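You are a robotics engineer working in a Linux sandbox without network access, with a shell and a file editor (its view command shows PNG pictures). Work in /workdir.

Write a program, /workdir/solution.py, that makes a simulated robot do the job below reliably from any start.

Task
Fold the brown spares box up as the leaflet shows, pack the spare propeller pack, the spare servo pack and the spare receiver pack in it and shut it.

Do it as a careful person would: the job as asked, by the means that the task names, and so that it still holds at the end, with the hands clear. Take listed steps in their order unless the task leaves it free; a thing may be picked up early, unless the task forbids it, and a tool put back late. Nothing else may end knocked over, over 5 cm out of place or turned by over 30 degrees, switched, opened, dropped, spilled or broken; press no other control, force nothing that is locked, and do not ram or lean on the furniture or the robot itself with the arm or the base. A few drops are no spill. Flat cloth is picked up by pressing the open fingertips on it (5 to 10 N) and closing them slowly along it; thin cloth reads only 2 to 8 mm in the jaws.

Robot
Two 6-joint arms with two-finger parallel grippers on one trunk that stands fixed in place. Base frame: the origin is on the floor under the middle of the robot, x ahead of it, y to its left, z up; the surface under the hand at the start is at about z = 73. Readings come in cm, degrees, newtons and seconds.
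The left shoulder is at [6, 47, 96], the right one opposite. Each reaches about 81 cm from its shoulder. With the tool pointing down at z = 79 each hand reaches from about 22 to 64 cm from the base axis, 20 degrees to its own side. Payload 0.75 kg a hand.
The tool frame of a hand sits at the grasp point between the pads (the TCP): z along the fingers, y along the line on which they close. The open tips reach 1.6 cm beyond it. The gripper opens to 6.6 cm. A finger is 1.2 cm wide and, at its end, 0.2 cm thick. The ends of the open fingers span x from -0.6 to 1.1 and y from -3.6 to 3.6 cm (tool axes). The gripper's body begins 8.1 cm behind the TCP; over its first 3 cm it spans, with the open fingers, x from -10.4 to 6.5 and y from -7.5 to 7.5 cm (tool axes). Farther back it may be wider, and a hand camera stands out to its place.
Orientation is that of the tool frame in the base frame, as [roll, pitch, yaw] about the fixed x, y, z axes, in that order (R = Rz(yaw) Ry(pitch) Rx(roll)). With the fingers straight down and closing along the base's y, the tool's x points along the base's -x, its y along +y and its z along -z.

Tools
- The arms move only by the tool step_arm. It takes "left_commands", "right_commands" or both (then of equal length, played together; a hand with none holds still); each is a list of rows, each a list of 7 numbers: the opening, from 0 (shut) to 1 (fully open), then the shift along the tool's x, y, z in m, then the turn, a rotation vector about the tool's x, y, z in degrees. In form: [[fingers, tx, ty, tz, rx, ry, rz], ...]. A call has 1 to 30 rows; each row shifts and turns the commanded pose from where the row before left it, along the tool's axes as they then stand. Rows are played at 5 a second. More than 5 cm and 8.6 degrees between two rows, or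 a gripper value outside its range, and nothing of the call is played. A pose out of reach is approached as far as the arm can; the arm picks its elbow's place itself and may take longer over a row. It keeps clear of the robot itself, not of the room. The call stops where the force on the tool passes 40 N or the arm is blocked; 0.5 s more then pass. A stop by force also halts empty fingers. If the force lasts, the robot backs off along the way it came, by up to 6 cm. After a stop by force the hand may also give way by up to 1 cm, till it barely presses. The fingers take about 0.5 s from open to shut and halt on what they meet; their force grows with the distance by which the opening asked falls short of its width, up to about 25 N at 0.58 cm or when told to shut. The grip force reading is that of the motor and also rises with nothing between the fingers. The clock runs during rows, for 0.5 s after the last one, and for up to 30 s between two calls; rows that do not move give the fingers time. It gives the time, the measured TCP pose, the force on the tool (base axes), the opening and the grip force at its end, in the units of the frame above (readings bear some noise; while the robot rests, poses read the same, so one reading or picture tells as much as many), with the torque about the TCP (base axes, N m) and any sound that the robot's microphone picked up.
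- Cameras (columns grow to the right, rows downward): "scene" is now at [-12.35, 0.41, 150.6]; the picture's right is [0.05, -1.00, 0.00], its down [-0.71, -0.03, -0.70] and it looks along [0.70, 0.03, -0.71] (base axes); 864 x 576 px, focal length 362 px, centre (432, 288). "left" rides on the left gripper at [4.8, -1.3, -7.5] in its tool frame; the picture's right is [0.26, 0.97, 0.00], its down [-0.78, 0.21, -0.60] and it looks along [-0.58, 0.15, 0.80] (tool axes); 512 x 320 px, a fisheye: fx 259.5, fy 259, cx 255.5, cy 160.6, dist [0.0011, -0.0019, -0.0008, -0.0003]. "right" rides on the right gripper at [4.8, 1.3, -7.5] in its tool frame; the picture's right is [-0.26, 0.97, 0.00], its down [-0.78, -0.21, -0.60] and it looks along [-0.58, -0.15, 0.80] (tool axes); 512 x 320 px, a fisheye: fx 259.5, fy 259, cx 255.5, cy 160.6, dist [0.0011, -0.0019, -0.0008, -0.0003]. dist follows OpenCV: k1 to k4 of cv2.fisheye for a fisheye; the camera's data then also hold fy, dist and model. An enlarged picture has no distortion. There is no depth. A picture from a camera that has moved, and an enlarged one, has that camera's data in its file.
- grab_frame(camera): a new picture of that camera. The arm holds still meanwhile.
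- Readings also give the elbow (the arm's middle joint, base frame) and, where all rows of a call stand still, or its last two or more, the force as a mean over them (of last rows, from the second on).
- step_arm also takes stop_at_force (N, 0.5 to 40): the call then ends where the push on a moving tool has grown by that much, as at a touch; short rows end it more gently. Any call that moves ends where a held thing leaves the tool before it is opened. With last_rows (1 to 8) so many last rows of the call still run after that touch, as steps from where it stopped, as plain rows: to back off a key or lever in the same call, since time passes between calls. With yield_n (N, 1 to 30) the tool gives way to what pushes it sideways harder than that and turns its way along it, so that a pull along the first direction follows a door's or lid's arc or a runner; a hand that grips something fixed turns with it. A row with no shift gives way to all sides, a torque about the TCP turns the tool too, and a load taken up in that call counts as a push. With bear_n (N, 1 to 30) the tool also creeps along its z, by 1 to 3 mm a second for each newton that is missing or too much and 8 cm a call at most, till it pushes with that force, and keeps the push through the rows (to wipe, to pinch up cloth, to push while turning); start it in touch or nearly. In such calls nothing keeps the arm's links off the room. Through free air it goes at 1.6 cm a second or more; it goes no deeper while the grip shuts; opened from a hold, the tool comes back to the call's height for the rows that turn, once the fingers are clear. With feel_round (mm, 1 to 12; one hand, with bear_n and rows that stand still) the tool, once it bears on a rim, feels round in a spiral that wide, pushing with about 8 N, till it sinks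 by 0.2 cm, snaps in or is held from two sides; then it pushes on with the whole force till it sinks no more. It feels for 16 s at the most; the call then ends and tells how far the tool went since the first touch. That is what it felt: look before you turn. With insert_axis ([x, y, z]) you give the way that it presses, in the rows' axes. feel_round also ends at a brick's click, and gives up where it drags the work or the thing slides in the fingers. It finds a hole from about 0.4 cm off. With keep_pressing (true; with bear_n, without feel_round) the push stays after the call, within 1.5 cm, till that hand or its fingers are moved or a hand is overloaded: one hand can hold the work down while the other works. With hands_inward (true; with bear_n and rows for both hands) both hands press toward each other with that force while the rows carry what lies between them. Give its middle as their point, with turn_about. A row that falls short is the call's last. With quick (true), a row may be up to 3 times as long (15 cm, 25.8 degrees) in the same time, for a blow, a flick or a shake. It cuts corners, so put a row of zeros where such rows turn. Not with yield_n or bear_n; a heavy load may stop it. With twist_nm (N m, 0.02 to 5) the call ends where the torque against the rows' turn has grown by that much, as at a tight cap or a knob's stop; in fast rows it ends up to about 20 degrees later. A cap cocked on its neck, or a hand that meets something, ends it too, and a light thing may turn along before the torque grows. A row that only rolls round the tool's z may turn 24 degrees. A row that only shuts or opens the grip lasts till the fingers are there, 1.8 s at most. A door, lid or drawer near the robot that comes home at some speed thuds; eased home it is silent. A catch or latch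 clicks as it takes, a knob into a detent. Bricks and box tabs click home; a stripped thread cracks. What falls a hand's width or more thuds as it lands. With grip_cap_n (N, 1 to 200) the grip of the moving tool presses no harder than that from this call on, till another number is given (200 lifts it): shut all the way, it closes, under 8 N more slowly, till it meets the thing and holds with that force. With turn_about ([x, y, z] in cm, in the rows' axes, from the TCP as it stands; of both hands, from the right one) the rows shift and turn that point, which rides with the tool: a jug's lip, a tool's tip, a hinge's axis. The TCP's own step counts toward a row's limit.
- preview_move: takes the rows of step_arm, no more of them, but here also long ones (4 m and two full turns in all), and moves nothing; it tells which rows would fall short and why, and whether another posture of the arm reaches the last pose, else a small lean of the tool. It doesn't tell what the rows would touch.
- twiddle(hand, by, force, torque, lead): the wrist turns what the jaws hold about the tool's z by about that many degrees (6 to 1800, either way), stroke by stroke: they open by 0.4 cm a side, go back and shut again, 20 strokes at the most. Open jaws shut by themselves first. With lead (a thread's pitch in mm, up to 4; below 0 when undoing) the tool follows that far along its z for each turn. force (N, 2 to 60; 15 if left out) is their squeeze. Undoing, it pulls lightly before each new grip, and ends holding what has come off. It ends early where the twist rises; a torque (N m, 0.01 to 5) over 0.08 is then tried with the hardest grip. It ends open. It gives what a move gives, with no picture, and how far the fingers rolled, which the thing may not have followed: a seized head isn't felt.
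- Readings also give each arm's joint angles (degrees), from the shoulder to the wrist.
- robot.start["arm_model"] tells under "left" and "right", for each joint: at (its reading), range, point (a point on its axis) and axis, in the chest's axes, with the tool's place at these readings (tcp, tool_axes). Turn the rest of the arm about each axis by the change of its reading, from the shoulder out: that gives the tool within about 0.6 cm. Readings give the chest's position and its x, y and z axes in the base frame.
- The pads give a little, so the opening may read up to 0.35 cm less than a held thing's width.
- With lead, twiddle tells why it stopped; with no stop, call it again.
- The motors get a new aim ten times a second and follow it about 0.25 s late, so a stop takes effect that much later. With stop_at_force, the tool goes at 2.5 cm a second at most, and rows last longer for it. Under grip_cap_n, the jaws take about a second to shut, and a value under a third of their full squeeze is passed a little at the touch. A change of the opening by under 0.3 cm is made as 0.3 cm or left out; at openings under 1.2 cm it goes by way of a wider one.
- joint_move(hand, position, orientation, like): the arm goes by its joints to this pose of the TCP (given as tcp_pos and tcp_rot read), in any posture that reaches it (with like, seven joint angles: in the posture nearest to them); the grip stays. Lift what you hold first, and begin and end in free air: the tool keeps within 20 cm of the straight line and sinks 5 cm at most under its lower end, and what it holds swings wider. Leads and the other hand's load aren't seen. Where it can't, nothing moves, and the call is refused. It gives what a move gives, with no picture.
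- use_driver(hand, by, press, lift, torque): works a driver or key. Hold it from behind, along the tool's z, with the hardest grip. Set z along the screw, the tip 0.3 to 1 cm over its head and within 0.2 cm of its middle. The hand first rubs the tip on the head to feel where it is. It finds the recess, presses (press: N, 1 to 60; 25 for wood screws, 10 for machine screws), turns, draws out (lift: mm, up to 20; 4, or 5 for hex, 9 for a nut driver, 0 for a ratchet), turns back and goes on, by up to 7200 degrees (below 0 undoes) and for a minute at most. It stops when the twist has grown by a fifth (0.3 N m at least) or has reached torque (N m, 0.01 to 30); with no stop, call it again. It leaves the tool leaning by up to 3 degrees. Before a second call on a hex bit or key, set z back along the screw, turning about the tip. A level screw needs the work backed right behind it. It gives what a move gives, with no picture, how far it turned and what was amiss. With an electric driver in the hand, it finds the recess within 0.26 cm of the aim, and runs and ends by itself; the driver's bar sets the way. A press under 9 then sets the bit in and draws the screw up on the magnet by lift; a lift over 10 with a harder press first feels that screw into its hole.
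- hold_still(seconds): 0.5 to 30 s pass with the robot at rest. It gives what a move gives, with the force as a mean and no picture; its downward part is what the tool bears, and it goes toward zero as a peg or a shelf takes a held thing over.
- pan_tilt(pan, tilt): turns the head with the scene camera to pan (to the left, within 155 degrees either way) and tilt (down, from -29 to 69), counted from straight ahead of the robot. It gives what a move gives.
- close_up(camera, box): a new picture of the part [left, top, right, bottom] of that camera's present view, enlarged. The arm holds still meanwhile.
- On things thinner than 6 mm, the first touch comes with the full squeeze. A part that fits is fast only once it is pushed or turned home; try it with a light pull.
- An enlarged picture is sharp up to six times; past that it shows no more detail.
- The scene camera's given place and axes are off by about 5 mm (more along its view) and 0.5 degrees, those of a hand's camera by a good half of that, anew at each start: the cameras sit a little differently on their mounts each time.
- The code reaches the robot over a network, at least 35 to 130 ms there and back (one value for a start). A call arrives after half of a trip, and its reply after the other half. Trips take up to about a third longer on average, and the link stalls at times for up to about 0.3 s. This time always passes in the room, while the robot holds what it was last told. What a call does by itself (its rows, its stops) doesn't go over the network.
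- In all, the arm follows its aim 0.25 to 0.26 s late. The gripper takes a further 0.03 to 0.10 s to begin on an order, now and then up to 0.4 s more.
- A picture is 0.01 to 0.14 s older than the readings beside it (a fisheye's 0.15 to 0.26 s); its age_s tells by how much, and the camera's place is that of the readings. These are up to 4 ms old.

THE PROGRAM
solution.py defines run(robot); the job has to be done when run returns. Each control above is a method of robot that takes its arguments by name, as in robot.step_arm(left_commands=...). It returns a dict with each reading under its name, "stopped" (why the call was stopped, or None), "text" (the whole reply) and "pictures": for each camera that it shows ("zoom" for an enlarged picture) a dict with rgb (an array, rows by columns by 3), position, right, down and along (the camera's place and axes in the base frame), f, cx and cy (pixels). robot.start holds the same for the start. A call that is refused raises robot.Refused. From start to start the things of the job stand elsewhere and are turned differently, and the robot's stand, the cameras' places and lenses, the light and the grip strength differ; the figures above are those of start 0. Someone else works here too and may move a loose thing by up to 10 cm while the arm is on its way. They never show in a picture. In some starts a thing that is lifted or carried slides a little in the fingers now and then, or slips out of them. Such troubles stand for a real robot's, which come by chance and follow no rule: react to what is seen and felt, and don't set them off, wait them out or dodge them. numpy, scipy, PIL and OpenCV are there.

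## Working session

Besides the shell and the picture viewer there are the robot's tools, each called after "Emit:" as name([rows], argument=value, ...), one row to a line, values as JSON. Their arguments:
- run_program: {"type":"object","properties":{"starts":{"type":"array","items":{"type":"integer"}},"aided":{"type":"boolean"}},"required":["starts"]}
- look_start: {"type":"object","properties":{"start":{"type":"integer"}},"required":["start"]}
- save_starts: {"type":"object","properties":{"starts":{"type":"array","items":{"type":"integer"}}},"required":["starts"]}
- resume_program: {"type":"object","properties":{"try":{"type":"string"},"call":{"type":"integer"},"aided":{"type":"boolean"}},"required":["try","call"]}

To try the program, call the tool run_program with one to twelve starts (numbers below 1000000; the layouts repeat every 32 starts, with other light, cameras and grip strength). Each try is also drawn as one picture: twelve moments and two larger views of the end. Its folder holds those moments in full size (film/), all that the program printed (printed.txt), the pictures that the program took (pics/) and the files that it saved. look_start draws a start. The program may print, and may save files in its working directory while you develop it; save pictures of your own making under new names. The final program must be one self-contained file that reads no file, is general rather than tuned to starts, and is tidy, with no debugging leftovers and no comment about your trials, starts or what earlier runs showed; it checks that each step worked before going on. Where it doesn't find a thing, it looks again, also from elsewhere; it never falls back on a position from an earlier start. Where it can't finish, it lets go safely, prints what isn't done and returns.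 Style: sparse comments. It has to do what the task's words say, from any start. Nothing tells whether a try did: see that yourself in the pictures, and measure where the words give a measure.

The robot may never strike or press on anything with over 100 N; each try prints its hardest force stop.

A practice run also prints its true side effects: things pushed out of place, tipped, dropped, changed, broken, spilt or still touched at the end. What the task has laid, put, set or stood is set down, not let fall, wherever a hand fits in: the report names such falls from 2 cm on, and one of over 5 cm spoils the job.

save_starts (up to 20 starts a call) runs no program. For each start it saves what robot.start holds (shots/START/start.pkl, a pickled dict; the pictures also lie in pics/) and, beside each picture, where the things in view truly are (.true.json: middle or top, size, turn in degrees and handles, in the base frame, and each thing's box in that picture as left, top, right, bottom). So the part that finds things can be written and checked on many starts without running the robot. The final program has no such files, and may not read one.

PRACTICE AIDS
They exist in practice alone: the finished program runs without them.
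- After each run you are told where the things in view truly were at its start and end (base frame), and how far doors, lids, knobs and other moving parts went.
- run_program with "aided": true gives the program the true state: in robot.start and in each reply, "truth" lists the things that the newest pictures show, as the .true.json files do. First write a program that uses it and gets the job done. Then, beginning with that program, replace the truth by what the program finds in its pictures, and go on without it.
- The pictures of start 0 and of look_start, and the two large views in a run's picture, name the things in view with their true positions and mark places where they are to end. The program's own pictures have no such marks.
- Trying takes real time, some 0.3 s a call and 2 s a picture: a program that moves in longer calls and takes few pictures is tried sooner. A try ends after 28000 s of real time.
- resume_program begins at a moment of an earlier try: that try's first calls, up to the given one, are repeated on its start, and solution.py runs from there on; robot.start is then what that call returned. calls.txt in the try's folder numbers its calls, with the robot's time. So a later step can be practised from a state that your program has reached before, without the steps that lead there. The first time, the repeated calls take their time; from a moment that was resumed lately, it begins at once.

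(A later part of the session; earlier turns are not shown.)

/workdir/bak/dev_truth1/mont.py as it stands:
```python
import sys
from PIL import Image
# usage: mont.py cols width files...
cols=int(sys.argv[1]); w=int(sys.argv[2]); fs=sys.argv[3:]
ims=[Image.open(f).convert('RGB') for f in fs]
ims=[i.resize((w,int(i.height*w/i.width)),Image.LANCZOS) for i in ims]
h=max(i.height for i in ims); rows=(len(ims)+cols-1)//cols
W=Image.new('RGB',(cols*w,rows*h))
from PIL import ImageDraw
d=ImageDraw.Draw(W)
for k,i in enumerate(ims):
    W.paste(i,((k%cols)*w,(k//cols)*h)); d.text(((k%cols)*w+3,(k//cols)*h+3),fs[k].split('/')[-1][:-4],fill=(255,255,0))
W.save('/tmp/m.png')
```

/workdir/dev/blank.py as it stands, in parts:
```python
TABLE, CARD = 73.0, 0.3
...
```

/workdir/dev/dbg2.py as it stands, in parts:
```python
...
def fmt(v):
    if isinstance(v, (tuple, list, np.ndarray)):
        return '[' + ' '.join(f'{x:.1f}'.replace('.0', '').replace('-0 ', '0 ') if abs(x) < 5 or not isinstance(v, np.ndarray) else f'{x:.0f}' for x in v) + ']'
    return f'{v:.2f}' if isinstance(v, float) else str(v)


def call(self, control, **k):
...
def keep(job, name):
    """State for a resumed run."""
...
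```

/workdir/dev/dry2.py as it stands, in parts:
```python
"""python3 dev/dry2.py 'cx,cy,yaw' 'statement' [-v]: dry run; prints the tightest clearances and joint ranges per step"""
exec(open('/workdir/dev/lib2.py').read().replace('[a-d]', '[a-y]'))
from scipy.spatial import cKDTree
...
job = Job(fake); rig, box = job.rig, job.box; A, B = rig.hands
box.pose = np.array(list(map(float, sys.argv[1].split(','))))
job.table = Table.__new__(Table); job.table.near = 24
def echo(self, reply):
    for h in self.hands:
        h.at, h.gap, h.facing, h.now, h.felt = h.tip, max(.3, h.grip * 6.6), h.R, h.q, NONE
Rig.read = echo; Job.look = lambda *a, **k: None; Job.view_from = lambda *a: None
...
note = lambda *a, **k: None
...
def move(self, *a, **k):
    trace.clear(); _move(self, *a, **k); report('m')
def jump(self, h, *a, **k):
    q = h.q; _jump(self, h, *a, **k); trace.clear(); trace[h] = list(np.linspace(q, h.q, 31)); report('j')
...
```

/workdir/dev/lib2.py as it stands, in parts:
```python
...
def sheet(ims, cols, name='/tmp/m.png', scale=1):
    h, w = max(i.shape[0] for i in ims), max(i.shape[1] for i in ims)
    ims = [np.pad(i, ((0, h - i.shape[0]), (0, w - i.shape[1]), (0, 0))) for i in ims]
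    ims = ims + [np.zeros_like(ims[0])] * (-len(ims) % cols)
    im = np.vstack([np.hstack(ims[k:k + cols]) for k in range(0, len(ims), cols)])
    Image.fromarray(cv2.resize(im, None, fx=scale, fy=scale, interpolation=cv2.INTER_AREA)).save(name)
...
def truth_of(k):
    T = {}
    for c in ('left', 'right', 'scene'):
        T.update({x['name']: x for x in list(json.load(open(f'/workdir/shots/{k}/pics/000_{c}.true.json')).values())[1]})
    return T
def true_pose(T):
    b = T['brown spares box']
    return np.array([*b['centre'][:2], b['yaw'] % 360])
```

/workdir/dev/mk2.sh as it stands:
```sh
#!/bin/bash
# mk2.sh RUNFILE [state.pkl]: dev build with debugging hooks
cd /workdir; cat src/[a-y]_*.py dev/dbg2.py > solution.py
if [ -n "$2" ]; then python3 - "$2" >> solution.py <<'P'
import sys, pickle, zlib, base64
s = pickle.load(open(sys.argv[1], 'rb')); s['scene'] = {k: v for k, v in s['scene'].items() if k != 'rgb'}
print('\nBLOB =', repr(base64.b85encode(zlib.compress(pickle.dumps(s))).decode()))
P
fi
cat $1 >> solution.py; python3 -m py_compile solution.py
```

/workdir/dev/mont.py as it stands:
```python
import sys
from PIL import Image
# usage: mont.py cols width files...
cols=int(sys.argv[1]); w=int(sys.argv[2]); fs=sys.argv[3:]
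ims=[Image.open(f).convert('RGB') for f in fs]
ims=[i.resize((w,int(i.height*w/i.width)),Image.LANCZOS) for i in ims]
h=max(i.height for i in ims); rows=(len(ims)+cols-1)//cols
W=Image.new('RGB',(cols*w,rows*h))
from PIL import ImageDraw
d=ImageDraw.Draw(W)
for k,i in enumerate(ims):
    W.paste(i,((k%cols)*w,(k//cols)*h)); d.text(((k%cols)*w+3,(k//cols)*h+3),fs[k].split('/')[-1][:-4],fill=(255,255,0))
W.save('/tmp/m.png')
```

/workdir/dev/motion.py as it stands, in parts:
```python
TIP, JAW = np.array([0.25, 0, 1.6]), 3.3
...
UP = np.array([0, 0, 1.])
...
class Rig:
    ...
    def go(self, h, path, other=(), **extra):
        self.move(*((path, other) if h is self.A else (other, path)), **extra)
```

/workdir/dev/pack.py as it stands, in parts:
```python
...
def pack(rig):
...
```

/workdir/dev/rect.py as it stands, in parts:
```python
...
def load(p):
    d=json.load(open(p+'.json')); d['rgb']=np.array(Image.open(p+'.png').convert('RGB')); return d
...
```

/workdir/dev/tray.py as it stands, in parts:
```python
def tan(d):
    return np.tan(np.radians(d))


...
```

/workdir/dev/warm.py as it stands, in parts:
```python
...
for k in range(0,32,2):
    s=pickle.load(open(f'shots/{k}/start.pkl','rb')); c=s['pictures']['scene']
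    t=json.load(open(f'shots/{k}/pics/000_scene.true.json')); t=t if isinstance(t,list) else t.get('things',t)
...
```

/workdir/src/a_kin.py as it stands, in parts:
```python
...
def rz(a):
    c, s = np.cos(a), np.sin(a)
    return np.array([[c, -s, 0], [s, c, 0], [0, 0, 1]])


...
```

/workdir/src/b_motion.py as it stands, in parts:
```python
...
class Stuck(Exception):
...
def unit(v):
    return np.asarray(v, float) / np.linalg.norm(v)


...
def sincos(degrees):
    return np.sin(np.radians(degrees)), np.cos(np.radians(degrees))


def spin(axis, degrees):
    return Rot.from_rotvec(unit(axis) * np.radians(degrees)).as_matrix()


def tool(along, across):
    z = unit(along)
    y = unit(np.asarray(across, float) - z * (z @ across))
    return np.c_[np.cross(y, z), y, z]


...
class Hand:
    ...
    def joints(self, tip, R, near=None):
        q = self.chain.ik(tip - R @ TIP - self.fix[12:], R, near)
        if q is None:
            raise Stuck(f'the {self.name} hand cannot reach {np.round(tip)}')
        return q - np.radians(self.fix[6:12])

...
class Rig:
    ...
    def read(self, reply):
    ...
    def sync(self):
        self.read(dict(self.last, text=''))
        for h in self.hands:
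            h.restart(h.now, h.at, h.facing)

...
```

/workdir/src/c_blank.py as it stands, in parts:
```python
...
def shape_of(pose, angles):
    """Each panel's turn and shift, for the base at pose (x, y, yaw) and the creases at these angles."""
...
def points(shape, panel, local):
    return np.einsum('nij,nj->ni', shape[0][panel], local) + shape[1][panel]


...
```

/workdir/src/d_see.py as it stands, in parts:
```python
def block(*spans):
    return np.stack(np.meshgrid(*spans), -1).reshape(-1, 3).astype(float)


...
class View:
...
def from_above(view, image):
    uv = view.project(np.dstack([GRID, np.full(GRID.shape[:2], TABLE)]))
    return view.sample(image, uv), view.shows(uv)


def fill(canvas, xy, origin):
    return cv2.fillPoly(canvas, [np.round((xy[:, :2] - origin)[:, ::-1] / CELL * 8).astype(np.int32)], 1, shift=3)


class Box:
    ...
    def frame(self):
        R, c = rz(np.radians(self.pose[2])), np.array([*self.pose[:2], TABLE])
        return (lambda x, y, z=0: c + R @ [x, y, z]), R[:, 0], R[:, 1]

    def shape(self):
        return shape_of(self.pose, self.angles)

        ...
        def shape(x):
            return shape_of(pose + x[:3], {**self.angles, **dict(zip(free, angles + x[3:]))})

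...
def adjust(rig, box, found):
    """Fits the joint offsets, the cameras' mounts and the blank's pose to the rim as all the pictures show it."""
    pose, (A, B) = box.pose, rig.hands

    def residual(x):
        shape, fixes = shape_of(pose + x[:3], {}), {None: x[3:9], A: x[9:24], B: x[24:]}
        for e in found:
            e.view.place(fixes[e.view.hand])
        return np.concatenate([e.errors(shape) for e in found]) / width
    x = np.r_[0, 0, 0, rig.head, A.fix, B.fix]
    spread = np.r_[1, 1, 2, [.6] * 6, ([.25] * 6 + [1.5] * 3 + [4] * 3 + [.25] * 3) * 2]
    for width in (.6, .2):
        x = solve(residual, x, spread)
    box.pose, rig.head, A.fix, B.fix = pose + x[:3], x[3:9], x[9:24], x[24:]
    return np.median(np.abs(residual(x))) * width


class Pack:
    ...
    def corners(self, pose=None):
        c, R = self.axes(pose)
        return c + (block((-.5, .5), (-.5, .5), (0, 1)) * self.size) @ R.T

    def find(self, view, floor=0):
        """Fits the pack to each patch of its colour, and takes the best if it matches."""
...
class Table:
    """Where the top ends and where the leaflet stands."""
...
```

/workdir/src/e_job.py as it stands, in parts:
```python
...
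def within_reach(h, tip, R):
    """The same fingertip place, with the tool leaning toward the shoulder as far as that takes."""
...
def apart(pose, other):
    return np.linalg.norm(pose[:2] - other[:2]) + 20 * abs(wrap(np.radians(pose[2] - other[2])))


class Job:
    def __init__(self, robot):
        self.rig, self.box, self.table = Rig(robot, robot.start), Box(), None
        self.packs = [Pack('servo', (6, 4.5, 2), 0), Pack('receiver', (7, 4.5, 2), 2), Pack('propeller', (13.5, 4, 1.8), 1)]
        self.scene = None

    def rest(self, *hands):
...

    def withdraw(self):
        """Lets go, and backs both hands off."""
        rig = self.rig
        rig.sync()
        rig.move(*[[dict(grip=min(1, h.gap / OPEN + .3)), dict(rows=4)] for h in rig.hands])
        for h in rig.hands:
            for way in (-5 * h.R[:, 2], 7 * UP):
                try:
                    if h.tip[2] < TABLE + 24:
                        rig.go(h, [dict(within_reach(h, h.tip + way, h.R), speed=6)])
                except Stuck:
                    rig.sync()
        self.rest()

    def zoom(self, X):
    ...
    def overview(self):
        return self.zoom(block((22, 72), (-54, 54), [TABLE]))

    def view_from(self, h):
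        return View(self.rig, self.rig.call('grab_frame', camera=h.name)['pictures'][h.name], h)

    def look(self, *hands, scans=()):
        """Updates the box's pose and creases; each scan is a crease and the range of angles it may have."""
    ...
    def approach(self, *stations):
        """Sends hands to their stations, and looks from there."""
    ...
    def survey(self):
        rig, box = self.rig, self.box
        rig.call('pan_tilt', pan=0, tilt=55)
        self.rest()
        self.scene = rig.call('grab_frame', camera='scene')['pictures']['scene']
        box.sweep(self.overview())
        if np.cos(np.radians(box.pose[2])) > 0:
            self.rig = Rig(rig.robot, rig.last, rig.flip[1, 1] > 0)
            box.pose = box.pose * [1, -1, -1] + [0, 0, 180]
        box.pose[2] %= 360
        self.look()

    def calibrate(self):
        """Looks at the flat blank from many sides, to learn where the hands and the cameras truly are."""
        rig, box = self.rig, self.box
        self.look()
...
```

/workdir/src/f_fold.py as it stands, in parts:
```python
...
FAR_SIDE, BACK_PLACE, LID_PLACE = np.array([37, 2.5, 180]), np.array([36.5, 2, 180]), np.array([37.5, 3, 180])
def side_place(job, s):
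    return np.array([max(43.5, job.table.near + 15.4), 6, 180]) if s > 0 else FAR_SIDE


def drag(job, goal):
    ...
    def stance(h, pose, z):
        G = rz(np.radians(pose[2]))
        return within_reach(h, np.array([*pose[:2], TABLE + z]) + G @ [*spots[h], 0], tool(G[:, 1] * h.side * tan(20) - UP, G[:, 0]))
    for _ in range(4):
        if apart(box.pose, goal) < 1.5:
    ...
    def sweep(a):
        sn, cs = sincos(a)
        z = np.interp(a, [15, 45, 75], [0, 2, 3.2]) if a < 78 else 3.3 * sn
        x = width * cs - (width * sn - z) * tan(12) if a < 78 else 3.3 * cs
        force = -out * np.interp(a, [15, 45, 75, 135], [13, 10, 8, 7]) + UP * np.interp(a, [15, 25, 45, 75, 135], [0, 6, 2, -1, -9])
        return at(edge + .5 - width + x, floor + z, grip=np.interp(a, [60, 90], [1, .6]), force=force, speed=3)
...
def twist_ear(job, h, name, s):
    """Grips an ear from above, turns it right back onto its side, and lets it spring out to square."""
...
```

```bash
cd /workdir; python3 - <<'E'
p='src/f_fold.py'; s=open(p).read()
s=s.replace("""        return within_reach(h, np.array([*pose[:2], TABLE + z]) + G @ [*spots[h], 0], tool(G[:, 1] * h.side * tan(20) - UP, G[:, 0]))
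""","""        return within_reach(h, np.array([*pose[:2], TABLE + z]) + G @ [*spots[h], 0], tool(G[:, 1] * h.side * tan(20) - UP, G[:, 0] * h.side * -1))
""").replace("G[:, 0] * h.side * -1","-h.side * G[:, 0]")
open(p,'w').write(s)
E
cat > src/g_back.py <<'E'


def hold_tray(job, x=0):
    """Takes the doubled front wall in hand A, at x along it."""
    rig, A = job.rig, job.rig.A
    if job.holding == x and .6 < A.gap < 1.3:
        return
    P, ex, ey = job.box.frame()

    def at(z, **more):
        return dict(tip=P(x, -8.8, z), R=tool(-UP - ex * x * .05, -ey), **more)
    release_tray(job)
    P, ex, ey = job.approach((A, at(11)))
    rig.move([dict(grip=.5), at(6), at(1.9, speed=6), dict(grip=0, rows=2), dict(force=-3 * UP, rows=3)])
    if not .6 < A.gap < 1.3:
        raise Stuck('the front wall is not in the jaws')
    job.holding = x


def release_tray(job):
    A = job.rig.A
    if job.holding is not None:
        job.holding = None
        job.rig.move([dict(force=NONE), dict(grip=.4), dict(rows=4), dict(tip=A.tip + 9 * UP)])
        job.look()


def carry(job, goal, x=0):
    rig, box, A = job.rig, job.box, job.rig.A
    for _ in range(4):
        if apart(box.pose, goal) < 1.2:
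            return hold_tray(job, x)
        hold_tray(job)
        G = rz(np.radians(goal[2] - box.pose[2]))
        tip = np.array([*goal[:2], TABLE]) + G @ (A.tip - box.frame()[0](0, 0))
        rig.move([dict(tip=A.tip + .7 * UP, force=NONE), dict(tip=tip + .7 * UP, R=G @ A.R, speed=5), dict(tip=tip), dict(force=-3 * UP), dict(rows=1)])
        box.pose = goal
        job.look()
    raise Stuck('the tray does not follow the hand')


def fold_back_ear(job, s):
    carry(job, BACK_PLACE, -5.5 if s > 0 else 3)
    twist_ear(job, job.rig.B, 'back ear', s)


def lid_axes(box, angle):
    S = spin(box.frame()[1], angle)
    return S @ box.frame()[2], S[:, 2]


def lid_slope(box):
    """The slope of the line from the back wall's foot to the end of the lid."""
    return box.angles['back'] + box.angles['lid'] * .79


def fold_back_wall(job):
    """Tips the tray to get a finger under the lid's end, and swings the lid up under tension."""
    rig, box = job.rig, job.box
    A, B = rig.hands
    carry(job, BACK_PLACE)
    P, ex, ey = box.frame()

    def under(y, z, gap=OPEN, **more):
        return dict(tip=P(0, y, z), R=tool(-ey * tan(35) - UP, -ey), finger=-1, grip=gap / OPEN, **more)

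    def lifted(b, gap):
        sn, cs = sincos(b)
        return under(9.15 + 23.1 * cs, 23.1 * sn, gap, speed=8)

    def held(b, back=0, gap=0, **more):
        d, n = lid_axes(box, min(b, 55 + b / 3))
        return dict(tip=P(0, 9.15, .15) + lid_axes(box, b)[0] * (23.3 + back), R=tool(-d, n), grip=gap / OPEN, **more)
    P, ex, ey = job.approach((B, under(36.2, 9)))
    rig.move([], [under(36.2, 1, speed=6), dict(rows=1)])
    flat, S = dict(tip=A.tip, R=A.R), spin(ex, 16)
    rig.move([dict(force=NONE), dict(tip=P(0, -9.3) + S @ (A.tip - P(0, -9.3)), R=S @ A.R), dict(rows=1)])
    rig.move([], [under(32.4, 1, speed=5)])
    rig.move([dict(rows=2), dict(flat, rows=6), dict(force=-5 * UP)], [lifted(b, OPEN) for b in (10, 20)])
    rig.move([], [lifted(b, gap) for b, gap in ((30, 5), (40, 3), (50, 1.5))] + [held(55), dict(rows=3)])
    note(job, 'lid', B.gap, B.felt, peek=B)
    if B.gap < .08:
        raise Stuck('the lid is not in the jaws')
    rig.move([], [held(b, force=2 * lid_axes(box, b)[0]) for b in (65, 75, 85, 93, 102)] + [dict(rows=1)])
    note(job, 'up', B.gap, B.felt, peek=B)
    rig.move([], [dict(rows=15)] + [held(b, force=NONE) for b in (90, 78, 65, 52, 44)] + [held(42, 0, 4), dict(rows=2), held(42, 7, 4)])
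    box.angles.update(back=32, lid=2)
    job.look(scans=[('back', 0, 60)])


def fold_wing(job, s, top=156):
    """Lifts the lid by the wing, and turns the wing back onto it."""
    rig, box, B = job.rig, job.box, job.rig.B
    carry(job, LID_PLACE)
    P, ex, ey = box.frame()
    rest = lid_slope(box)

    def pose(b, a, back=0, **more):
        d = lid_axes(box, b + (b - rest) / 4)[0]
        hinge = P(8.25 * s, 9.15, .15) + 4.7 * lid_axes(box, b)[0] + np.interp(b, [48, 63], [12, 13.8]) * d
        tilt = np.interp(a, [50, 150], [8, 42]) if b > 55 else -4
        S, (d2, n2) = spin(-s * d, a), lid_axes(box, 70)
        return dict(tip=hinge + S @ (s * ex * 2.8) + back * d2, R=S @ tool(-d2 - s * ex * tan(tilt), -s * n2), **more)
    P, ex, ey = job.approach((B, pose(rest, 0, 10)))
    rig.move([dict(force=-7 * UP)], [dict(grip=1)] + [pose(b, 0, speed=6) for b in (rest, 48, 56)] + [pose(63, 0, speed=6, grip=.4), dict(grip=0, rows=2), dict(rows=2)])
    note(job, 'wing', B.gap, B.felt, peek=B)
    if B.gap < .08:
        raise Stuck('the wing is not in the jaws')
    rig.move([], [pose(63, a) for a in np.linspace(0, top, 13)[1:]] + [dict(rows=1)])
    note(job, 'turned', B.gap, B.felt, peek=B)
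    rig.call('hold_still', seconds=3)
    rig.move([], [pose(63, a) for a in np.linspace(top, top - 55, 5)[1:]] + [dict(grip=.4), dict(rows=2), pose(63, top - 55, 8)])
    box.angles['wing', s] = 88
    job.look(B, scans=[('back', 20, 60), (('wing', s), 0, 120)])


def fold_flap(job, top=102):
    rig, box, B = job.rig, job.box, job.rig.B
    carry(job, LID_PLACE)
    P, ex, ey = box.frame()
    slope, start = lid_slope(box), max(0, box.angles['flap'])

    def pose(a, back=0, gap=0, **more):
        d, n = lid_axes(box, slope + a)
        return dict(tip=P(0, 9.15, .15) + lid_axes(box, slope)[0] * 22 + d * (1.1 + back), R=tool(-d, n), grip=gap / OPEN, **more)
    P, ex, ey = job.approach((B, pose(start, 8)))
    rig.move([dict(force=-7 * UP)], [pose(start, 8, OPEN), pose(start, 0, OPEN, speed=6), pose(start, rows=4), dict(rows=2)])
    if B.gap < .08:
        raise Stuck('the flap is not in the jaws')
    rig.move([], [pose(a, force=2 * lid_axes(box, slope)[0]) for a in np.linspace(start, top, 8)[1:]] + [dict(rows=1)])
    note(job, 'flap', B.gap, B.felt, peek=B)
    rig.move([], [dict(rows=5)] + [pose(a, force=NONE) for a in (85, 70, 55)] + [pose(50, 0, 4), dict(rows=2), pose(50, 8, 4)])
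    box.angles['flap'] = 52
    job.look(B, scans=[('back', 20, 60), ('flap', 0, 90)])
E
cat > src/h_pack.py <<'E'


SEATS = {'servo': (3.3, -3, 90), 'receiver': (-3.3, -3, 90), 'propeller': (0, 4.6, 0)}


def footprint(things, margin):
    mask = np.zeros(GRID.shape[:2], np.uint8)
    for X in things:
        fill(mask, cv2.convexHull(X[:, :2].astype(np.float32))[:, 0], GRID[0, 0])
    return cv2.distanceTransform(1 - mask, cv2.DIST_L2, 5) * CELL <= margin


def cells(X):
    k = np.clip(np.round((X[..., :2] - GRID[0, 0]) / CELL).astype(int), 0, np.array(GRID.shape[:2]) - 1)
    return k[..., 0], k[..., 1]


def hand_for(job, pack):
    return min(job.rig.hands, key=lambda h: np.linalg.norm(pack.pose[:2] - h.chain.s[:2]))


def find_pack(job, pack):
    """Looks with the head, then with the arms out of the way, then with each hand over its half of the table."""
    rig = job.rig
    if pack.find(job.overview()):
        return
    job.rest()
    if pack.find(job.overview()):
        return
    for h in rig.hands:
        for x, y in ((38, 22), (34, 38), (48, 30)):
            rig.jump(h, **within_reach(h, np.array([x, y * h.side, TABLE + 26]), tool(-UP, [0, 1, 0])))
            if pack.find(job.view_from(h)) or pack.find(job.overview()):
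                return
        job.rest(h)
    raise Stuck(f'the {pack.name} pack is not to be seen')


def room(job, h, tip, R):
    """How far the open hand stays from the card and from the leaflet."""
    X = tip + (np.vstack([block(np.linspace(-4, 2, 3), np.linspace(-7.5, 7.5, 7), (-7.3, -11)), block(np.linspace(-11, 6.5, 8), (-2.5, 2.5), (-7, -14)),
                          block((-2, 2), (-5.5, 5.5), (-2, -5))]) - TIP) @ R.T
    rim = points(job.box.shape(), RIM_PANEL, RIM[:, 0])
    foot = GRID[job.table.leaflet]
    leaflet = np.linalg.norm((X[:, :2] - (X[:, 2:] - TABLE) * [.2, 0])[:, None] - foot[::7], axis=2).min(initial=9)
    return min(np.linalg.norm(X[:, None] - rim[::3], axis=2).min(), leaflet, X[:, 0].min() - 14.3, 3)


def grasps(h, tip, yaw):
    """The two upright tool turns that close across a pack lying at this yaw, if the wrist allows them."""
    turns = [tool(-UP, s * rz(np.radians(yaw))[:, 1]) for s in (1, -1)]
    return sorted((R for R in turns if abs(h.joints(tip, R)[5]) < 2.95), key=lambda R: abs(h.joints(tip, R)[5]))


def pull_closer(job, h, pack):
    rig, (c, _) = job.rig, pack.axes()
    way = (h.chain.s - c) * [1, 1, 0]
    goal = c + unit(way * [1, .5, 0]) * (np.linalg.norm(way) - 51)
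    R = within_reach(h, c + 2 * UP, tool(-UP, np.cross(way, UP)))['R']
    rig.jump(h, **within_reach(h, c + 12 * UP, R))
    if not pack.find(job.view_from(h)) or np.linalg.norm(pack.axes()[0] - c) > 2:
        return
    c, top = pack.axes()[0], pack.size[2] * UP
    rig.go(h, [dict(grip=0), dict(tip=c + top + 1.5 * UP, R=R), dict(tip=c + top, speed=3), dict(force=-4 * UP), dict(rows=1),
               dict(tip=goal + top, speed=4), dict(force=NONE), dict(tip=goal + 14 * UP)])


def pick(job, pack):
    """Takes the pack in the nearer hand, and returns that hand."""
    rig = job.rig
    find_pack(job, pack)
    for _ in range(6):
        h, (c, _) = hand_for(job, pack), pack.axes()
        if np.linalg.norm((c - h.chain.s)[:2]) > 56.5:
            pull_closer(job, h, pack)
            find_pack(job, pack)
            continue
        R = max(grasps(h, c + UP, pack.pose[2]), key=lambda R: room(job, h, c + UP, R))
        job.travel(h, c + 11 * UP, R)
        rig.go(h, [dict(grip=1, rows=2), dict(rows=1)])
        before = pack.pose
        if not pack.find(job.view_from(h)):
            find_pack(job, pack)
        c, axes = pack.axes()
        if np.linalg.norm(before[:2] - c[:2]) > 2.5 or abs(axes[:, 1] @ R[:, 1]) < .9 or np.linalg.norm((h.tip - c)[:2]) > 3:
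            continue
        R = tool(-UP, axes[:, 1] * np.sign(axes[:, 1] @ R[:, 1]))
        floor = CARD * in_tray(job, pack)
        rig.go(h, [dict(tip=c + 4 * UP, R=R), dict(tip=c + (floor + .6) * UP, speed=5), dict(grip=0, rows=3), dict(rows=2)])
        note(job, 'grip', pack.name, h.gap, h.felt)
        if holds(h, pack):
            return h
        rig.go(h, [dict(grip=1), dict(rows=3), dict(tip=c + 11 * UP)])
        find_pack(job, pack)
    raise Stuck(f'the {pack.name} pack does not come into the jaws')


def holds(h, pack):
    return abs(h.gap - pack.size[1] + .1) < .5


def set_down(job, h, pack, spot, yaw, height, floor=0):
    """Carries the pack at that height to the spot, and opens once it bears on something."""
    rig, start, R0 = job.rig, h.tip, h.R
    R = min(grasps(h, spot + UP, yaw), key=lambda R: abs(h.joints(spot + UP, R)[5] - h.q[5]) / 20 - room(job, h, spot + 2 * UP, R))
    turn = h.joints(spot + UP, R)[5] - h.q[5] - (h.joints(spot + UP, R)[0] - h.q[0])
    path = [within_reach(h, start + height * UP, R0)]
    for share in np.linspace(0, 1, 7)[1:]:
        path.append(within_reach(h, start + (spot + .6 * UP - start) * share + height * UP, R0 @ rz(turn * share)))
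    rig.go(h, path)
    if holds(h, pack):
        rig.go(h, [dict(tip=spot + (floor + 2.2) * UP, R=R, speed=7), dict(tip=spot + (floor + .6) * UP, force=-2 * UP, speed=3), dict(rows=1)])
    note(job, 'set', h.gap, h.felt, h.at - h.tip)
    rig.go(h, [dict(grip=min(1, (pack.size[1] + 1.2) / OPEN), rows=2), dict(rows=3), dict(force=NONE), dict(tip=h.tip + 5 * UP, speed=6) if h.tip[2] < TABLE + 5 else dict(rows=1),
               within_reach(h, spot + max(11, height + 1) * UP, R)])


def work_area(job):
    """What the blank and the fingers will sweep."""
    near, start = side_place(job, 1), job.box.pose
    path = [a + (b - a) * share for a, b in ((start, near), (near, FAR_SIDE)) for share in np.linspace(0, 1, 9)] + [BACK_PLACE]
    area = footprint([X for pose in path for X in corners(shape_of(pose, {}))], 1.8)
    for pose, x, y in ((near, (13, 16), (-7, -2)), (FAR_SIDE, (-16, -13), (-7, -2)), (FAR_SIDE, (-2, 2), (-23, -19)), (BACK_PLACE, (-2, 2), (34, 38.5))):
        area |= footprint([block(x, y, [0]) @ rz(np.radians(pose[2])).T + [*pose[:2], 0]], 1.5)
    return area


def in_the_way(job, pack):
    return (work_area(job) & footprint([pack.corners()], 0)).any()


def parking_place(job, pack):
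    h = hand_for(job, pack)
    others = footprint([other.corners() for other in job.packs if other is not pack], 3.5)
    leaflet = cv2.distanceTransform(1 - job.table.leaflet.astype(np.uint8), cv2.DIST_L2, 5) * CELL < 7
    clear = cv2.distanceTransform((job.table.top & ~work_area(job) & ~others & ~leaflet).astype(np.uint8), cv2.DIST_L2, 5) * CELL
    spots = GRID[::2, ::2].reshape(-1, 2)
    spots = spots[(np.linalg.norm(spots - h.chain.s[:2], axis=1) < 55.5) & (spots[:, 0] > 29)]
    options = []
    for yaw in (pack.pose[2], 0, 45, 90, 135):
        rim = (block(np.linspace(-.5, .5, 9), (-.5, 0, .5), [0]) * pack.size) @ rz(np.radians(yaw)).T
        margin = clear[cells(spots[:, None] + rim[:, :2])].min(1)
        cost = np.linalg.norm(spots - pack.pose[:2], axis=1) - 12 * np.minimum(margin, 2) + 100 * (margin == 0)
        options.append((cost.min(), *spots[cost.argmin()], yaw))
    cost, *pose = min(options)
    if cost > 60:
        raise Stuck(f'there is no room for the {pack.name} pack')
    return np.array(pose)


def park(job, pack):
    x, y, yaw = parking_place(job, pack)
    h = pick(job, pack)
    set_down(job, h, pack, np.array([x, y, TABLE]), yaw, 3)
    job.rest(h)
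    find_pack(job, pack)


def in_tray(job, pack):
    P, ex, ey = job.box.frame()
    return bool((np.abs((pack.corners() - P(0, .2)) @ np.c_[ex, ey]) < 8.7).all())


def stow(job, pack):
    carry(job, LID_PLACE) if apart(job.box.pose, LID_PLACE) > 3 else None
    release_tray(job)
    job.rest()
    h = pick(job, pack)
    job.look()
    x, y, yaw = SEATS[pack.name]
    P, _, ey = job.box.frame()
    over_lid = (h.tip - P(0, 0)) @ ey > 9
    set_down(job, h, pack, P(x, y), job.box.pose[2] + yaw, np.vstack(corners(job.box.shape()))[:, 2].max() - TABLE + 2.5 if over_lid else 6.5, CARD)
    job.rest(h)
    job.look()
    find_pack(job, pack)


def shut_lid(job):
    """B tips the lid over while A backs the tray; then B backs it while A steers the flap in behind the front wall."""
    rig, box = job.rig, job.box
    A, B = rig.hands
    P, ex, ey = box.frame()

    def back(y, z, lean, fy=0, fz=0, speed=6):
        return dict(tip=P(0, y, z), R=tool(-ey * tan(lean) - UP, -ey), grip=0, force=fy * ey + fz * UP, speed=speed)

    def on_lid(phi, lean):
        sn, cs = sincos(phi)
        return back(9.05 - 5 * cs + .3 * sn, 4.85 + 5 * sn + .3 * cs, lean, -5 * sn, -6 * cs, 4)

    def front(y, z, fy=0, fz=0, speed=3, pitch=47, gap=2.9):
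        return dict(tip=P(0, y, z), R=tool(ey * tan(pitch) - UP, -ey), grip=gap / OPEN, finger=1, force=fy * ey + fz * UP, speed=speed)

    def opening():
        return np.degrees(np.arcsin((corners(box.shape())[NAMES.index('flap')][0, 2] - TABLE - 4.85) / 17.3))
    P, ex, ey = job.approach((A, front(-15, 11)), (B, back(38, 22, 78)))
    rig.move([front(-11.6, 3.3, speed=8, gap=0), front(-10, 3.3, gap=0)], [back(38, 22, 78), back(37, 9.2, 78, speed=10), back(25, 9.2, 78, speed=8)])
    rig.move([dict(rows=6), front(-9.7, 3.3, 2, gap=0)], [back(17.7, 11.2, 78), back(12.7, 11.2, 76), back(9.3, 10.2, 72, -3), dict(rows=1)])
    rig.move([], [on_lid(phi, lean) for phi, lean in ((80, 65), (65, 52), (50, 40), (35, 25), (27, 18))] + [dict(rows=1)])
    rig.move([front(-12, 4, gap=0), front(-16, 8.5, speed=8), front(-15, 13.5, speed=8)])
    aim = 27
    box.angles.update(back=88, lid=66)
    for _ in range(4):
        job.look(A, scans=[('lid', 45, 84)])
        note(job, 'opening', opening(), B.felt)
        if abs(opening() - 20) < 2:
            break
        aim += .8 * (20 - opening())
        rig.move([], [on_lid(aim, 18), dict(rows=1)])
    P, ex, ey = box.frame()
    rig.move([front(-9.5, 12.5, speed=6), front(-9.5, 9.25, 0, -1), front(-9.3, 8.55, 1, -2), dict(rows=1)])
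    note(job, 'A on', A.felt, peek=A)
    rig.move([], [dict(force=NONE), dict(tip=B.tip + 1.5 * UP), back(10.8, 7, 30), back(10.7, 4, 40), back(9.2, 3.8, 40, -2, speed=3), dict(rows=1)])
    for row in ((-8.7, 7.95, 2, -2), (-8.1, 7.15, 4, -2), (-8, 6.05, 4, -2), (-8.2, 5.15, 3, -3)):
        rig.move([front(*row), dict(rows=1)], [back(9.2, 3.8, 40, min(-2, -row[2])), dict(rows=1)])
        note(job, 'tuck', A.felt, peek=A)
    rig.move([front(-8.7, 5.5), front(-10.6, 7.5), front(-10.6, 9.5, gap=0, pitch=20), front(-5.9, 8.5, gap=0, pitch=20)], [back(9.5, 3.8, 40, -1)])
    rig.move([front(-5.9, 5.1, 0, -3, 3, 20, 0), dict(rows=2), front(-5.9, 5.1, 0, -6, 3, 20, 0), dict(rows=3)])
    note(job, 'down', A.felt, A.at[2] - TABLE, peek=A)
    rig.move([dict(force=NONE), dict(tip=A.tip + 10 * UP - 5 * ey)], [dict(force=NONE), back(12, 4, 40), back(16, 12, 40)])
    box.angles.update(back=88, lid=92, flap=85)
    job.rest()
    job.look(scans=[('lid', 60, 96)])
E
python3 - <<'E'
p='/workdir/src/e_job.py'; s=open(p).read()
s=s.replace("        self.scene = None\n","        self.scene = self.holding = None\n")
s=s.replace("        rig = self.rig\n        rig.sync()\n        rig.move(*[[dict(grip","        rig, self.holding = self.rig, None\n        rig.sync()\n        rig.move(*[[dict(grip")
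s=s.replace('''    def withdraw(self):''','''    def travel(self, h, tip, R):
        """Comes down to a hovering pose from above everything."""
        self.rig.jump(h, **within_reach(h, tip * [1, 1, 0] + (TABLE + 22) * UP, R))
        self.rig.go(h, [within_reach(h, tip, R)])

    def withdraw(self):''')
s=s.replace('''        box.pose[2] %= 360
        self.look()
''','''        box.pose[2] %= 360
        self.look()

    def map_table(self):
        self.table = Table(self.overview(), np.array([self.box.pose] + [pack.pose for pack in self.packs]))
''')
open(p,'w').write(s)
E
python3 dev/dry2.py 34,-3,210 'job.rest();drag(job,side_place(job,1))'; python3 dev/dry2.py 36,17,150 'job.rest();fold_side(job,1);fold_side(job,-1)'; sed -i 's/max(.3, h.grip \* 6.6)/max(.9, h.grip * 6.6)/' dev/dry2.py
python3 dev/dry2.py 37,2.5,180 'box.angles.update({("side",1):90,("side",-1):90,("front ear",1):90,("front ear",-1):90,"front":90,"top":90,"inner":90});rig.jump(B,**pin_station(box,5));fold_back_ear(job,1);fold_back_ear(job,-1);fold_back_wall(job);fold_wing(job,1);fold_wing(job,-1);fold_flap(job);release_tray(job);job.rest();shut_lid(job)'
```

```text
job.rest() | 
drag(job,side_place(job,1)) | 
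job.rest() | 
fold_side(job,1) | j:plat 2.8 m:hands 2.8 m:plat 2.2 m:low 2.3 m:card 2.2 m:lim 11.1
fold_side(job,-1) | m:low 2.3 m:card 1.1 m:lim 8.6
rig.jump(B,**pin_station(box,5)) | 
fold_back_ear(job,1) | j:card 3.8 m:hands 2.6 m:lim 14.3
fold_back_ear(job,-1) | m:hands 2.6 m:lim 8.0 j:hands 1.8
fold_back_wall(job) | m:hands 2.6 j:hands 2.6
fold_wing(job,1) | j:card 3.8 m:plat 1.9 m:card 2.4 m:lim 10.7
fold_wing(job,-1) | m:card 2.4
fold_flap(job) | j:card 2.8
release_tray(job) | 
job.rest() | 
shut_lid(job) | m:low 3.7 m:card 0.2
```

```bash
cd /workdir; cat > /tmp/t6.py <<'E'
exec(open('/workdir/dev/lib2.py').read().replace('[a-d]','[a-y]'))
ims=[]
for k in range(32):
    s=pickle.load(open(f'shots/{k}/start.pkl','rb')); T=truth_of(k)
    class R: start=s
    job=Job(R); m=k==28
    if m: job.rig=Rig(R,s,True)
    F=(lambda p:p*[1,-1,-1]+[0,0,180]) if m else (lambda p:p)
    v=View(job.rig,s['pictures']['scene']); job.box.pose=F(true_pose(T))
    for p in job.packs:
        t=T[f'spare {p.name} pack']; p.pose=F(np.array([*t['centre'][:2],t['yaw']]))
    job.table=Table(v,np.array([job.box.pose]+[p.pose for p in job.packs]))
    im=np.clip(from_above(v,v.rgb)[0],0,255).astype(np.uint8); im[work_area(job),2]=160; im[~job.table.top]//=3; im[job.table.leaflet,0]=0
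    for p in job.packs:
        if in_the_way(job,p):
            d=np.linalg.norm(p.pose[:2]-hand_for(job,p).chain.s[:2])
            try:
                p.pose=parking_place(job,p); im[footprint([p.corners()],0)]=(255,0,255)
                if d>56.5: print(k,p.name,'far',d)
            except Stuck as e: print(k,e)
    im=im[::-1,::-1][20:140,15:245].copy(); cv2.putText(im,str(k),(3,18),0,.6,(255,255,0),2); ims.append(im)
sheet(ims,6,scale=1.2)
E
python3 /tmp/t6.py
```

```text
17 there is no room for the servo pack
28 there is no room for the receiver pack
```

View /tmp/m.png

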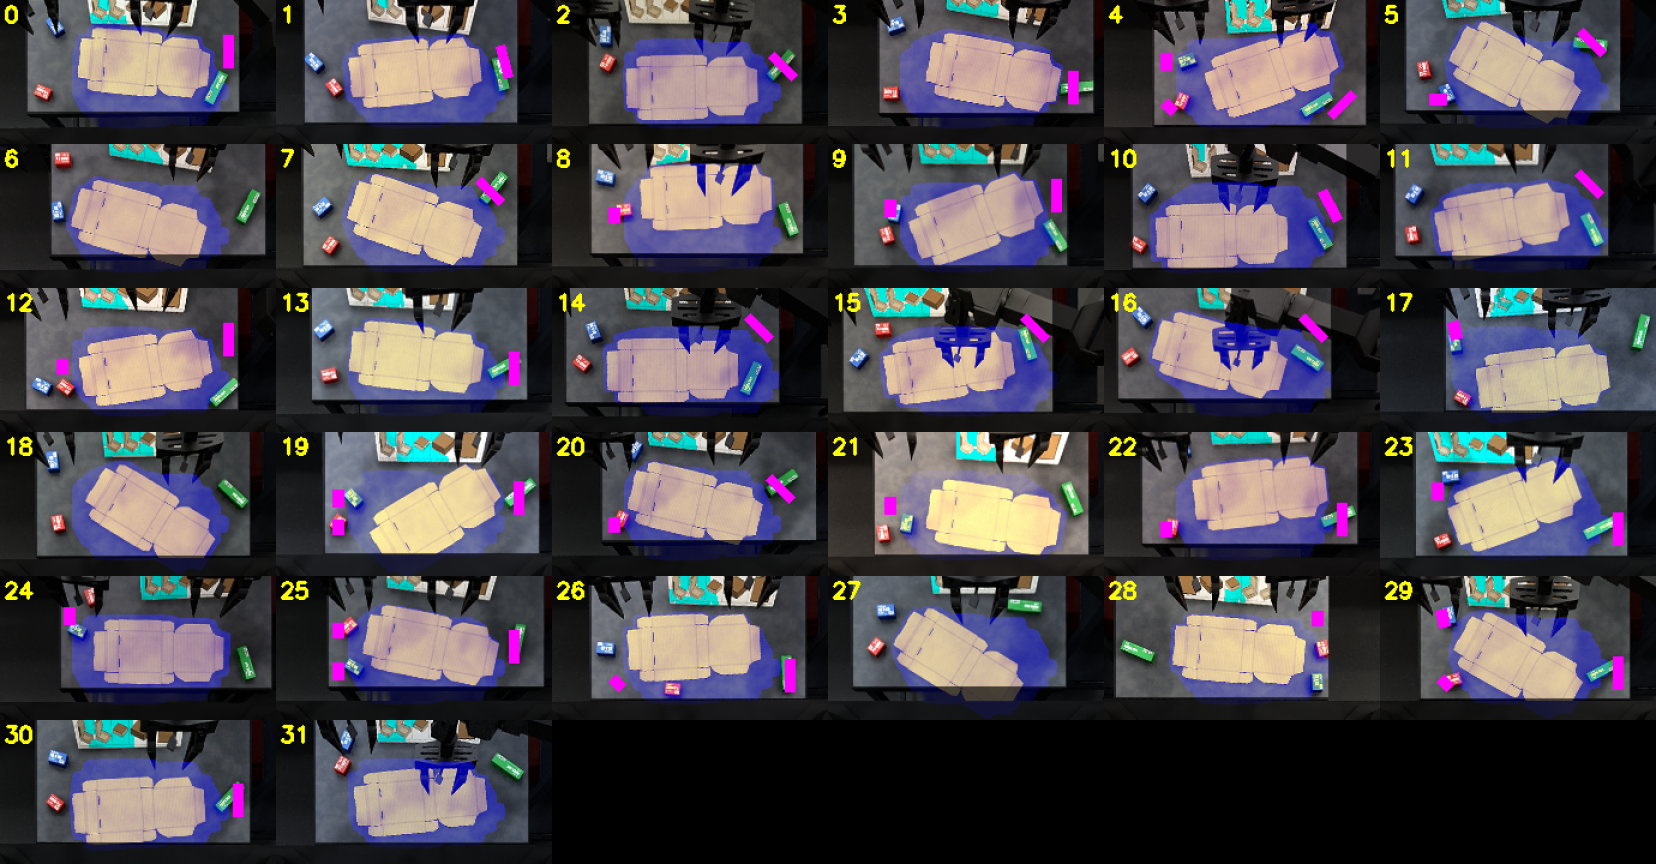

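```bash
cd /workdir; python3 - <<'E'
p='src/h_pack.py'; s=open(p).read()
a=s.index('def parking_place'); b=s.index('def park(')
s=s[:a]+'''def parking_place(job, pack):
    """The nearest free place within reach, with wide margins if the table allows them."""
    h = hand_for(job, pack)
    spots = GRID[::2, ::2].reshape(-1, 2)
    spots = spots[(np.linalg.norm(spots - h.chain.s[:2], axis=1) < 55.5) & (spots[:, 0] > max(27, job.table.near + 2))]
    others = [other.corners() for other in job.packs if other is not pack]
    for margin in (1.8, 1, .4):
        taken = work_area(job, margin) | footprint(others, 1.5 + margin) | (distance_to(job.table.leaflet) < 4 + 2 * margin)
        clear, options = distance_to(taken | (distance_to(job.table.top) > 1.8 - margin)), []
        for yaw in (pack.pose[2], 0, 45, 90, 135):
            rim = (block(np.linspace(-.5, .5, 9), (-.5, 0, .5), [0]) * pack.size) @ rz(np.radians(yaw)).T
            gap = clear[cells(spots[:, None] + rim[:, :2])].min(1)
            cost = np.linalg.norm(spots - pack.pose[:2], axis=1) - 12 * np.minimum(gap, 2) + 100 * (gap == 0)
            options.append((cost.min(), *spots[cost.argmin()], yaw))
        cost, *pose = min(options)
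        if cost < 60:
            return np.array(pose)
    raise Stuck(f'there is no room for the {pack.name} pack')


'''+s[b:]
s=s.replace('''def footprint(things, margin):''','''def distance_to(mask):
    return cv2.distanceTransform((mask == 0).astype(np.uint8), cv2.DIST_L2, 5) * CELL


def footprint(things, margin):''').replace("return cv2.distanceTransform(1 - mask, cv2.DIST_L2, 5) * CELL <= margin","return distance_to(mask) <= margin")
s=s.replace("def work_area(job):","def work_area(job, margin):").replace("corners(shape_of(pose, {}))], 1.8)","corners(shape_of(pose, {}))], margin)").replace("[*pose[:2], 0]], 1.5)","[*pose[:2], 0]], margin)")
s=s.replace("def in_the_way(job, pack):\n    return (work_area(job) &","def in_the_way(job, pack, margin=1.4):\n    return (work_area(job, margin) &")
open(p,'w').write(s)
p='src/f_fold.py'; s=open(p).read()
s=s.replace("""    return np.array([max(43.5, job.table.near + 15.4), 6, 180]) if s > 0 else FAR_SIDE""","""    table = job.table
    return np.array([max(43.5, table.near + 15.4), np.clip((table.left + table.right) / 2 + 9, 3, 6), 180]) if s > 0 else FAR_SIDE""")
open(p,'w').write(s)
E
sed -i 's/work_area(job)/work_area(job,1.4)/' /tmp/t6.py; python3 /tmp/t6.py
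sed -i 's/job.table.near = 24/job.table.near, job.table.left, job.table.right = 29.5, 30, -59/' dev/dry2.py; python3 dev/dry2.py 36,17,150 'job.rest();fold_side(job,1)'
cat > dev/r2.py <<'E'


STEPS = [(fold_side, 1), (fold_side, -1), (fold_front_ear, 1), (fold_front_ear, -1), (lift_front,), (raise_front,), (roll_front,), (fold_back_ear, 1), (fold_back_ear, -1),
         (fold_back_wall,), (fold_wing, 1), (fold_wing, -1), (fold_flap,), (stow, 0), (stow, 1), (stow, 2), (shut_lid,)]


def prepare(robot):
    job = Job(robot)
    job.survey()
    ok = job.calibrate()
    print('cal', ok, fmt(job.rig.A.fix[6:12]), fmt(job.rig.B.fix[6:12]))
    for pack in job.packs:
        find_pack(job, pack)
    job.map_table()
    print('table', job.table.near, job.table.left, job.table.right, GRID[job.table.leaflet][:, 0].min(initial=99), [fmt(p.pose) for p in job.packs])
    for pack in job.packs:
        if in_the_way(job, pack):
            park(job, pack)
    keep(job, 'parked')
    return job


def steps_from(job, first, last=99):
    for k, (step, *args) in list(enumerate(STEPS))[first:last + 1]:
        try:
            step(job, *([job.packs[args[0]]] if step is stow else args))
        except Stuck as e:
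            print('STUCK', step.__name__, e)
            job.zoom(np.vstack(corners(job.box.shape())))
            return
        keep(job, f'{k} {step.__name__}')
E
cat > /tmp/r.py <<'E'


def run(robot):
    steps_from(prepare(robot), 0)
E
cat dev/r2.py /tmp/r.py > /tmp/rr.py; dev/mk2.sh /tmp/rr.py
```

```text
job.rest() | 
fold_side(job,1) | j:plat 2.8 m:hands 2.8 m:plat 2.2 m:low 2.3 m:card 2.2 m:lim 13.3
```

Emit:
run_program(starts=[1], aided=true)

```text
start 1: the program crashed; ended at 106 s after 80 calls; force stops 1, the hardest at 45 N; side effects: none; picture: runs/058_start1/film.png
truly, at the start (base frame, cm): brown spares box middle [43.8, 7.8, 73.1], turned -174.0 degrees; spare propeller pack middle [42.7, -34.8, 73.9], turned -165.0 degrees; brown spares box inside top [43.8, 7.6, 73.3], turned -174.0 degrees; spare servo pack middle [37.0, 32.9, 74.0], turned 39.0 degrees; spare receiver pack middle [47.3, 41.4, 74.0], turned 45.0 degrees; brown spares box inner wall middle [42.1, 24.6, 73.1], turned to 0.0 degrees (shut 90.0, open 0.0); brown spares box wall top middle [42.4, 22.0, 73.1], turned to -0.0 degrees (shut 90.0, open 0.0); brown spares box front wall middle [42.6, 19.3, 73.1], turned to -0.0 degrees (shut 90.0, open 0.0); brown spares box left front ear middle [53.6, 20.6, 73.1], turned to -0.0 degrees (shut 90.0, open 0.0); brown spares box right front ear middle [31.7, 18.4, 73.1], turned to -0.0 degrees (shut 90.0, open 0.0); brown spares box right back ear middle [34.0, -4.7, 73.1], turned to 0.0 degrees (shut 90.0, open 0.0); brown spares box left side middle [54.8, 8.9, 73.1], turned to 0.0 degrees (shut 90.0, open 0.0); brown spares box right side middle [32.8, 6.7, 73.1], turned to 0.0 degrees (shut 90.0,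 open 0.0); brown spares box right lid wing middle [36.1, -15.9, 73.1], turned to 0.0 degrees (shut 90.0, open 0.0); brown spares box back wall middle [44.9, -3.7, 73.1], turned to -0.0 degrees (shut 90.0, open 0.0); brown spares box lid middle [46.0, -14.6, 73.1], turned to 0.0 degrees (shut 90.0, open 0.0)
truly, at the end (base frame, cm): brown spares box middle [43.8, 7.8, 73.1], turned -174.0 degrees; spare propeller pack middle [49.9, -37.2, 73.9], turned -165.0 degrees; brown spares box inside top [43.8, 7.6, 73.3], turned -174.0 degrees; spare servo pack middle [37.0, 32.9, 74.0], turned 39.0 degrees; spare receiver pack middle [47.3, 41.4, 74.0], turned 45.0 degrees; brown spares box lid flap middle [47.1, -25.1, 73.1], turned to 0.0 degrees (shut 90.0, open 0.0); brown spares box lid middle [46.0, -14.6, 73.1], turned to 0.0 degrees (shut 90.0, open 0.0); brown spares box left lid wing middle [56.1, -13.9, 73.1], turned to 0.0 degrees (shut 90.0, open 0.0); brown spares box right lid wing middle [36.1, -15.9, 73.1], turned to 0.0 degrees (shut 90.0, open 0.0); brown spares box back wall middle [44.9, -3.7, 73.1], turned to -0.0 degrees (shut 90.0, open 0.0); brown spares box left back ear middle [55.9, -2.5, 73.1], turned to 0.0 degrees (shut 90.0, open 0.0); brown spares box right back ear middle [34.0, -4.7, 73.1], turned to 0.0 degrees (shut 90.0, open 0.0); brown spares box inner wall middle [42.1, 24.6, 73.1], turned to 0.0 degrees (shut 90.0, open 0.0); brown spares box right front ear middle [31.7, 18.4, 73.1], turned to -0.0 degrees (shut 90.0, open 0.0); brown spares box wall top middle [42.4, 22.0, 73.1], turned to -0.0 degrees (shut 90.0, open 0.0); brown spares box front wall middle [42.6, 19.3, 73.1], turned to -0.0 degrees (shut 90.0, open 0.0)
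truly, parts that move: brown spares box inner wall turns from 90 (shut) to 0 (open) degrees: 0 at the start, 0 to 0 on the way, 0 at the end; brown spares box wall top turns from 90 (shut) to 0 (open) degrees: -0 at the start, -0 to -0 on the way, -0 at the end; brown spares box front wall turns from 90 (shut) to 0 (open) degrees: -0 at the start, -0 to -0 on the way, -0 at the end; brown spares box left front ear turns from 90 (shut) to 0 (open) degrees: -0 at the start, -0 to -0 on the way, -0 at the end; brown spares box right front ear turns from 90 (shut) to 0 (open) degrees: -0 at the start, -0 to -0 on the way, -0 at the end; brown spares box right back ear turns from 90 (shut) to 0 (open) degrees: 0 at the start, 0 to 0 on the way, 0 at the end; brown spares box left side turns from 90 (shut) to 0 (open) degrees: 0 at the start, 0 to 0 on the way, 0 at the end; brown spares box right side turns from 90 (shut) to 0 (open) degrees: 0 at the start, 0 to 0 on the way, 0 at the end
 6 look 44.0,6.9,186 e[0.2 -0.9 -0.5] q0.96 
 66 look 43.8,7.9,186 e[-0 0.1 -0.3] q0.96 
cal True [-0.9 0.7 -0.5 3.3 0.6 0.3] [0.2 -0.2 -0.1 -0.8 1 2.5]
table 23.5 46.5 -42.5 62.0 ['[37 33 39]', '[47 42 47]', '[43 -35 15]']
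 77 grip propeller 3.81 [0.3 -0.6 3.4] 
 79 set 3.81 [-2.5 -1.2 5] [-0.2 -0 0] 
  >>80 stopped in row 14 (right hand): the force on the tool passed its limit at 45 N (the readings are from after th
Traceback (most recent call last):
  File "solution.py", line 1503, in run
    steps_from(prepare(robot), 0)
               ~~~~~~~^^^^^^^
  File "solution.py", line 1486, in prepare
    park(job, pack)
    ~~~~^^^^^^^^^^^
  File "solution.py", line 1292, in park
    set_down(job, h, pack, np.array([x, y, TABLE]), yaw, 3)
    ~~~~~~~~^^^^^^^^^^^^^^^^^^^^^^^^^^^^^^^^^^^^^^^^^^^^^^^
  File "solution.py", line 1251, in set_down
    rig.go(h, [dict(grip=min(1, (pack.size[1] + 1.2) / OPEN), rows=2), dict(rows=3), dict(force=NONE), dict(tip=h.tip + 5 * UP, speed=6) if h.tip[2] < TABLE + 5 else dict(rows=1),
    ~~~~~~^^^^^^^^^^^^^^^^^^^^^^^^^^^^^^^^^^^^^^^^^^^^^^^^^^^^^^^^^^^^^^^^^^^^^^^^^^^^^^^^^^^^^^^^^^^^^^^^^^^^^^^^^^^^^^^^^^^^^^^^^^^^^^^^^^^^^^^^^^^^^^^^^^^^^^^^^^^^^^^^^^^^^^^^^
  File "solution.py", line 249, in go
    self.move(*((path, other) if h is self.A else (other, path)))
    ~~~~~~~~~^^^^^^^^^^^^^^^^^^^^^^^^^^^^^^^^^^^^^^^^^^^^^^^^^^^^
  File "solution.py", line 242, in move
    raise Stuck(stopped)
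<run_path>.Stuck: stopped in row 14 (right hand): the force on the tool passed its limit at 45 N (the readings are from after the stop); the commanded pose is now the measured one
```

```bash
cd /workdir; tail -8 runs/058_start1/calls.txt; python3 dev/mont.py 2 700 $(ls runs/058_start1/film/*.png | tail -2) $(ls runs/058_start1/pics/*.png | tail -2)
```

```text
73 93.0 s step_arm
74 94.2 s step_arm
75 94.3 s grab_frame
76 94.4 s close_up
77 98.3 s step_arm
78 100.5 s step_arm
79 102.0 s step_arm
80 106.3 s step_arm
```

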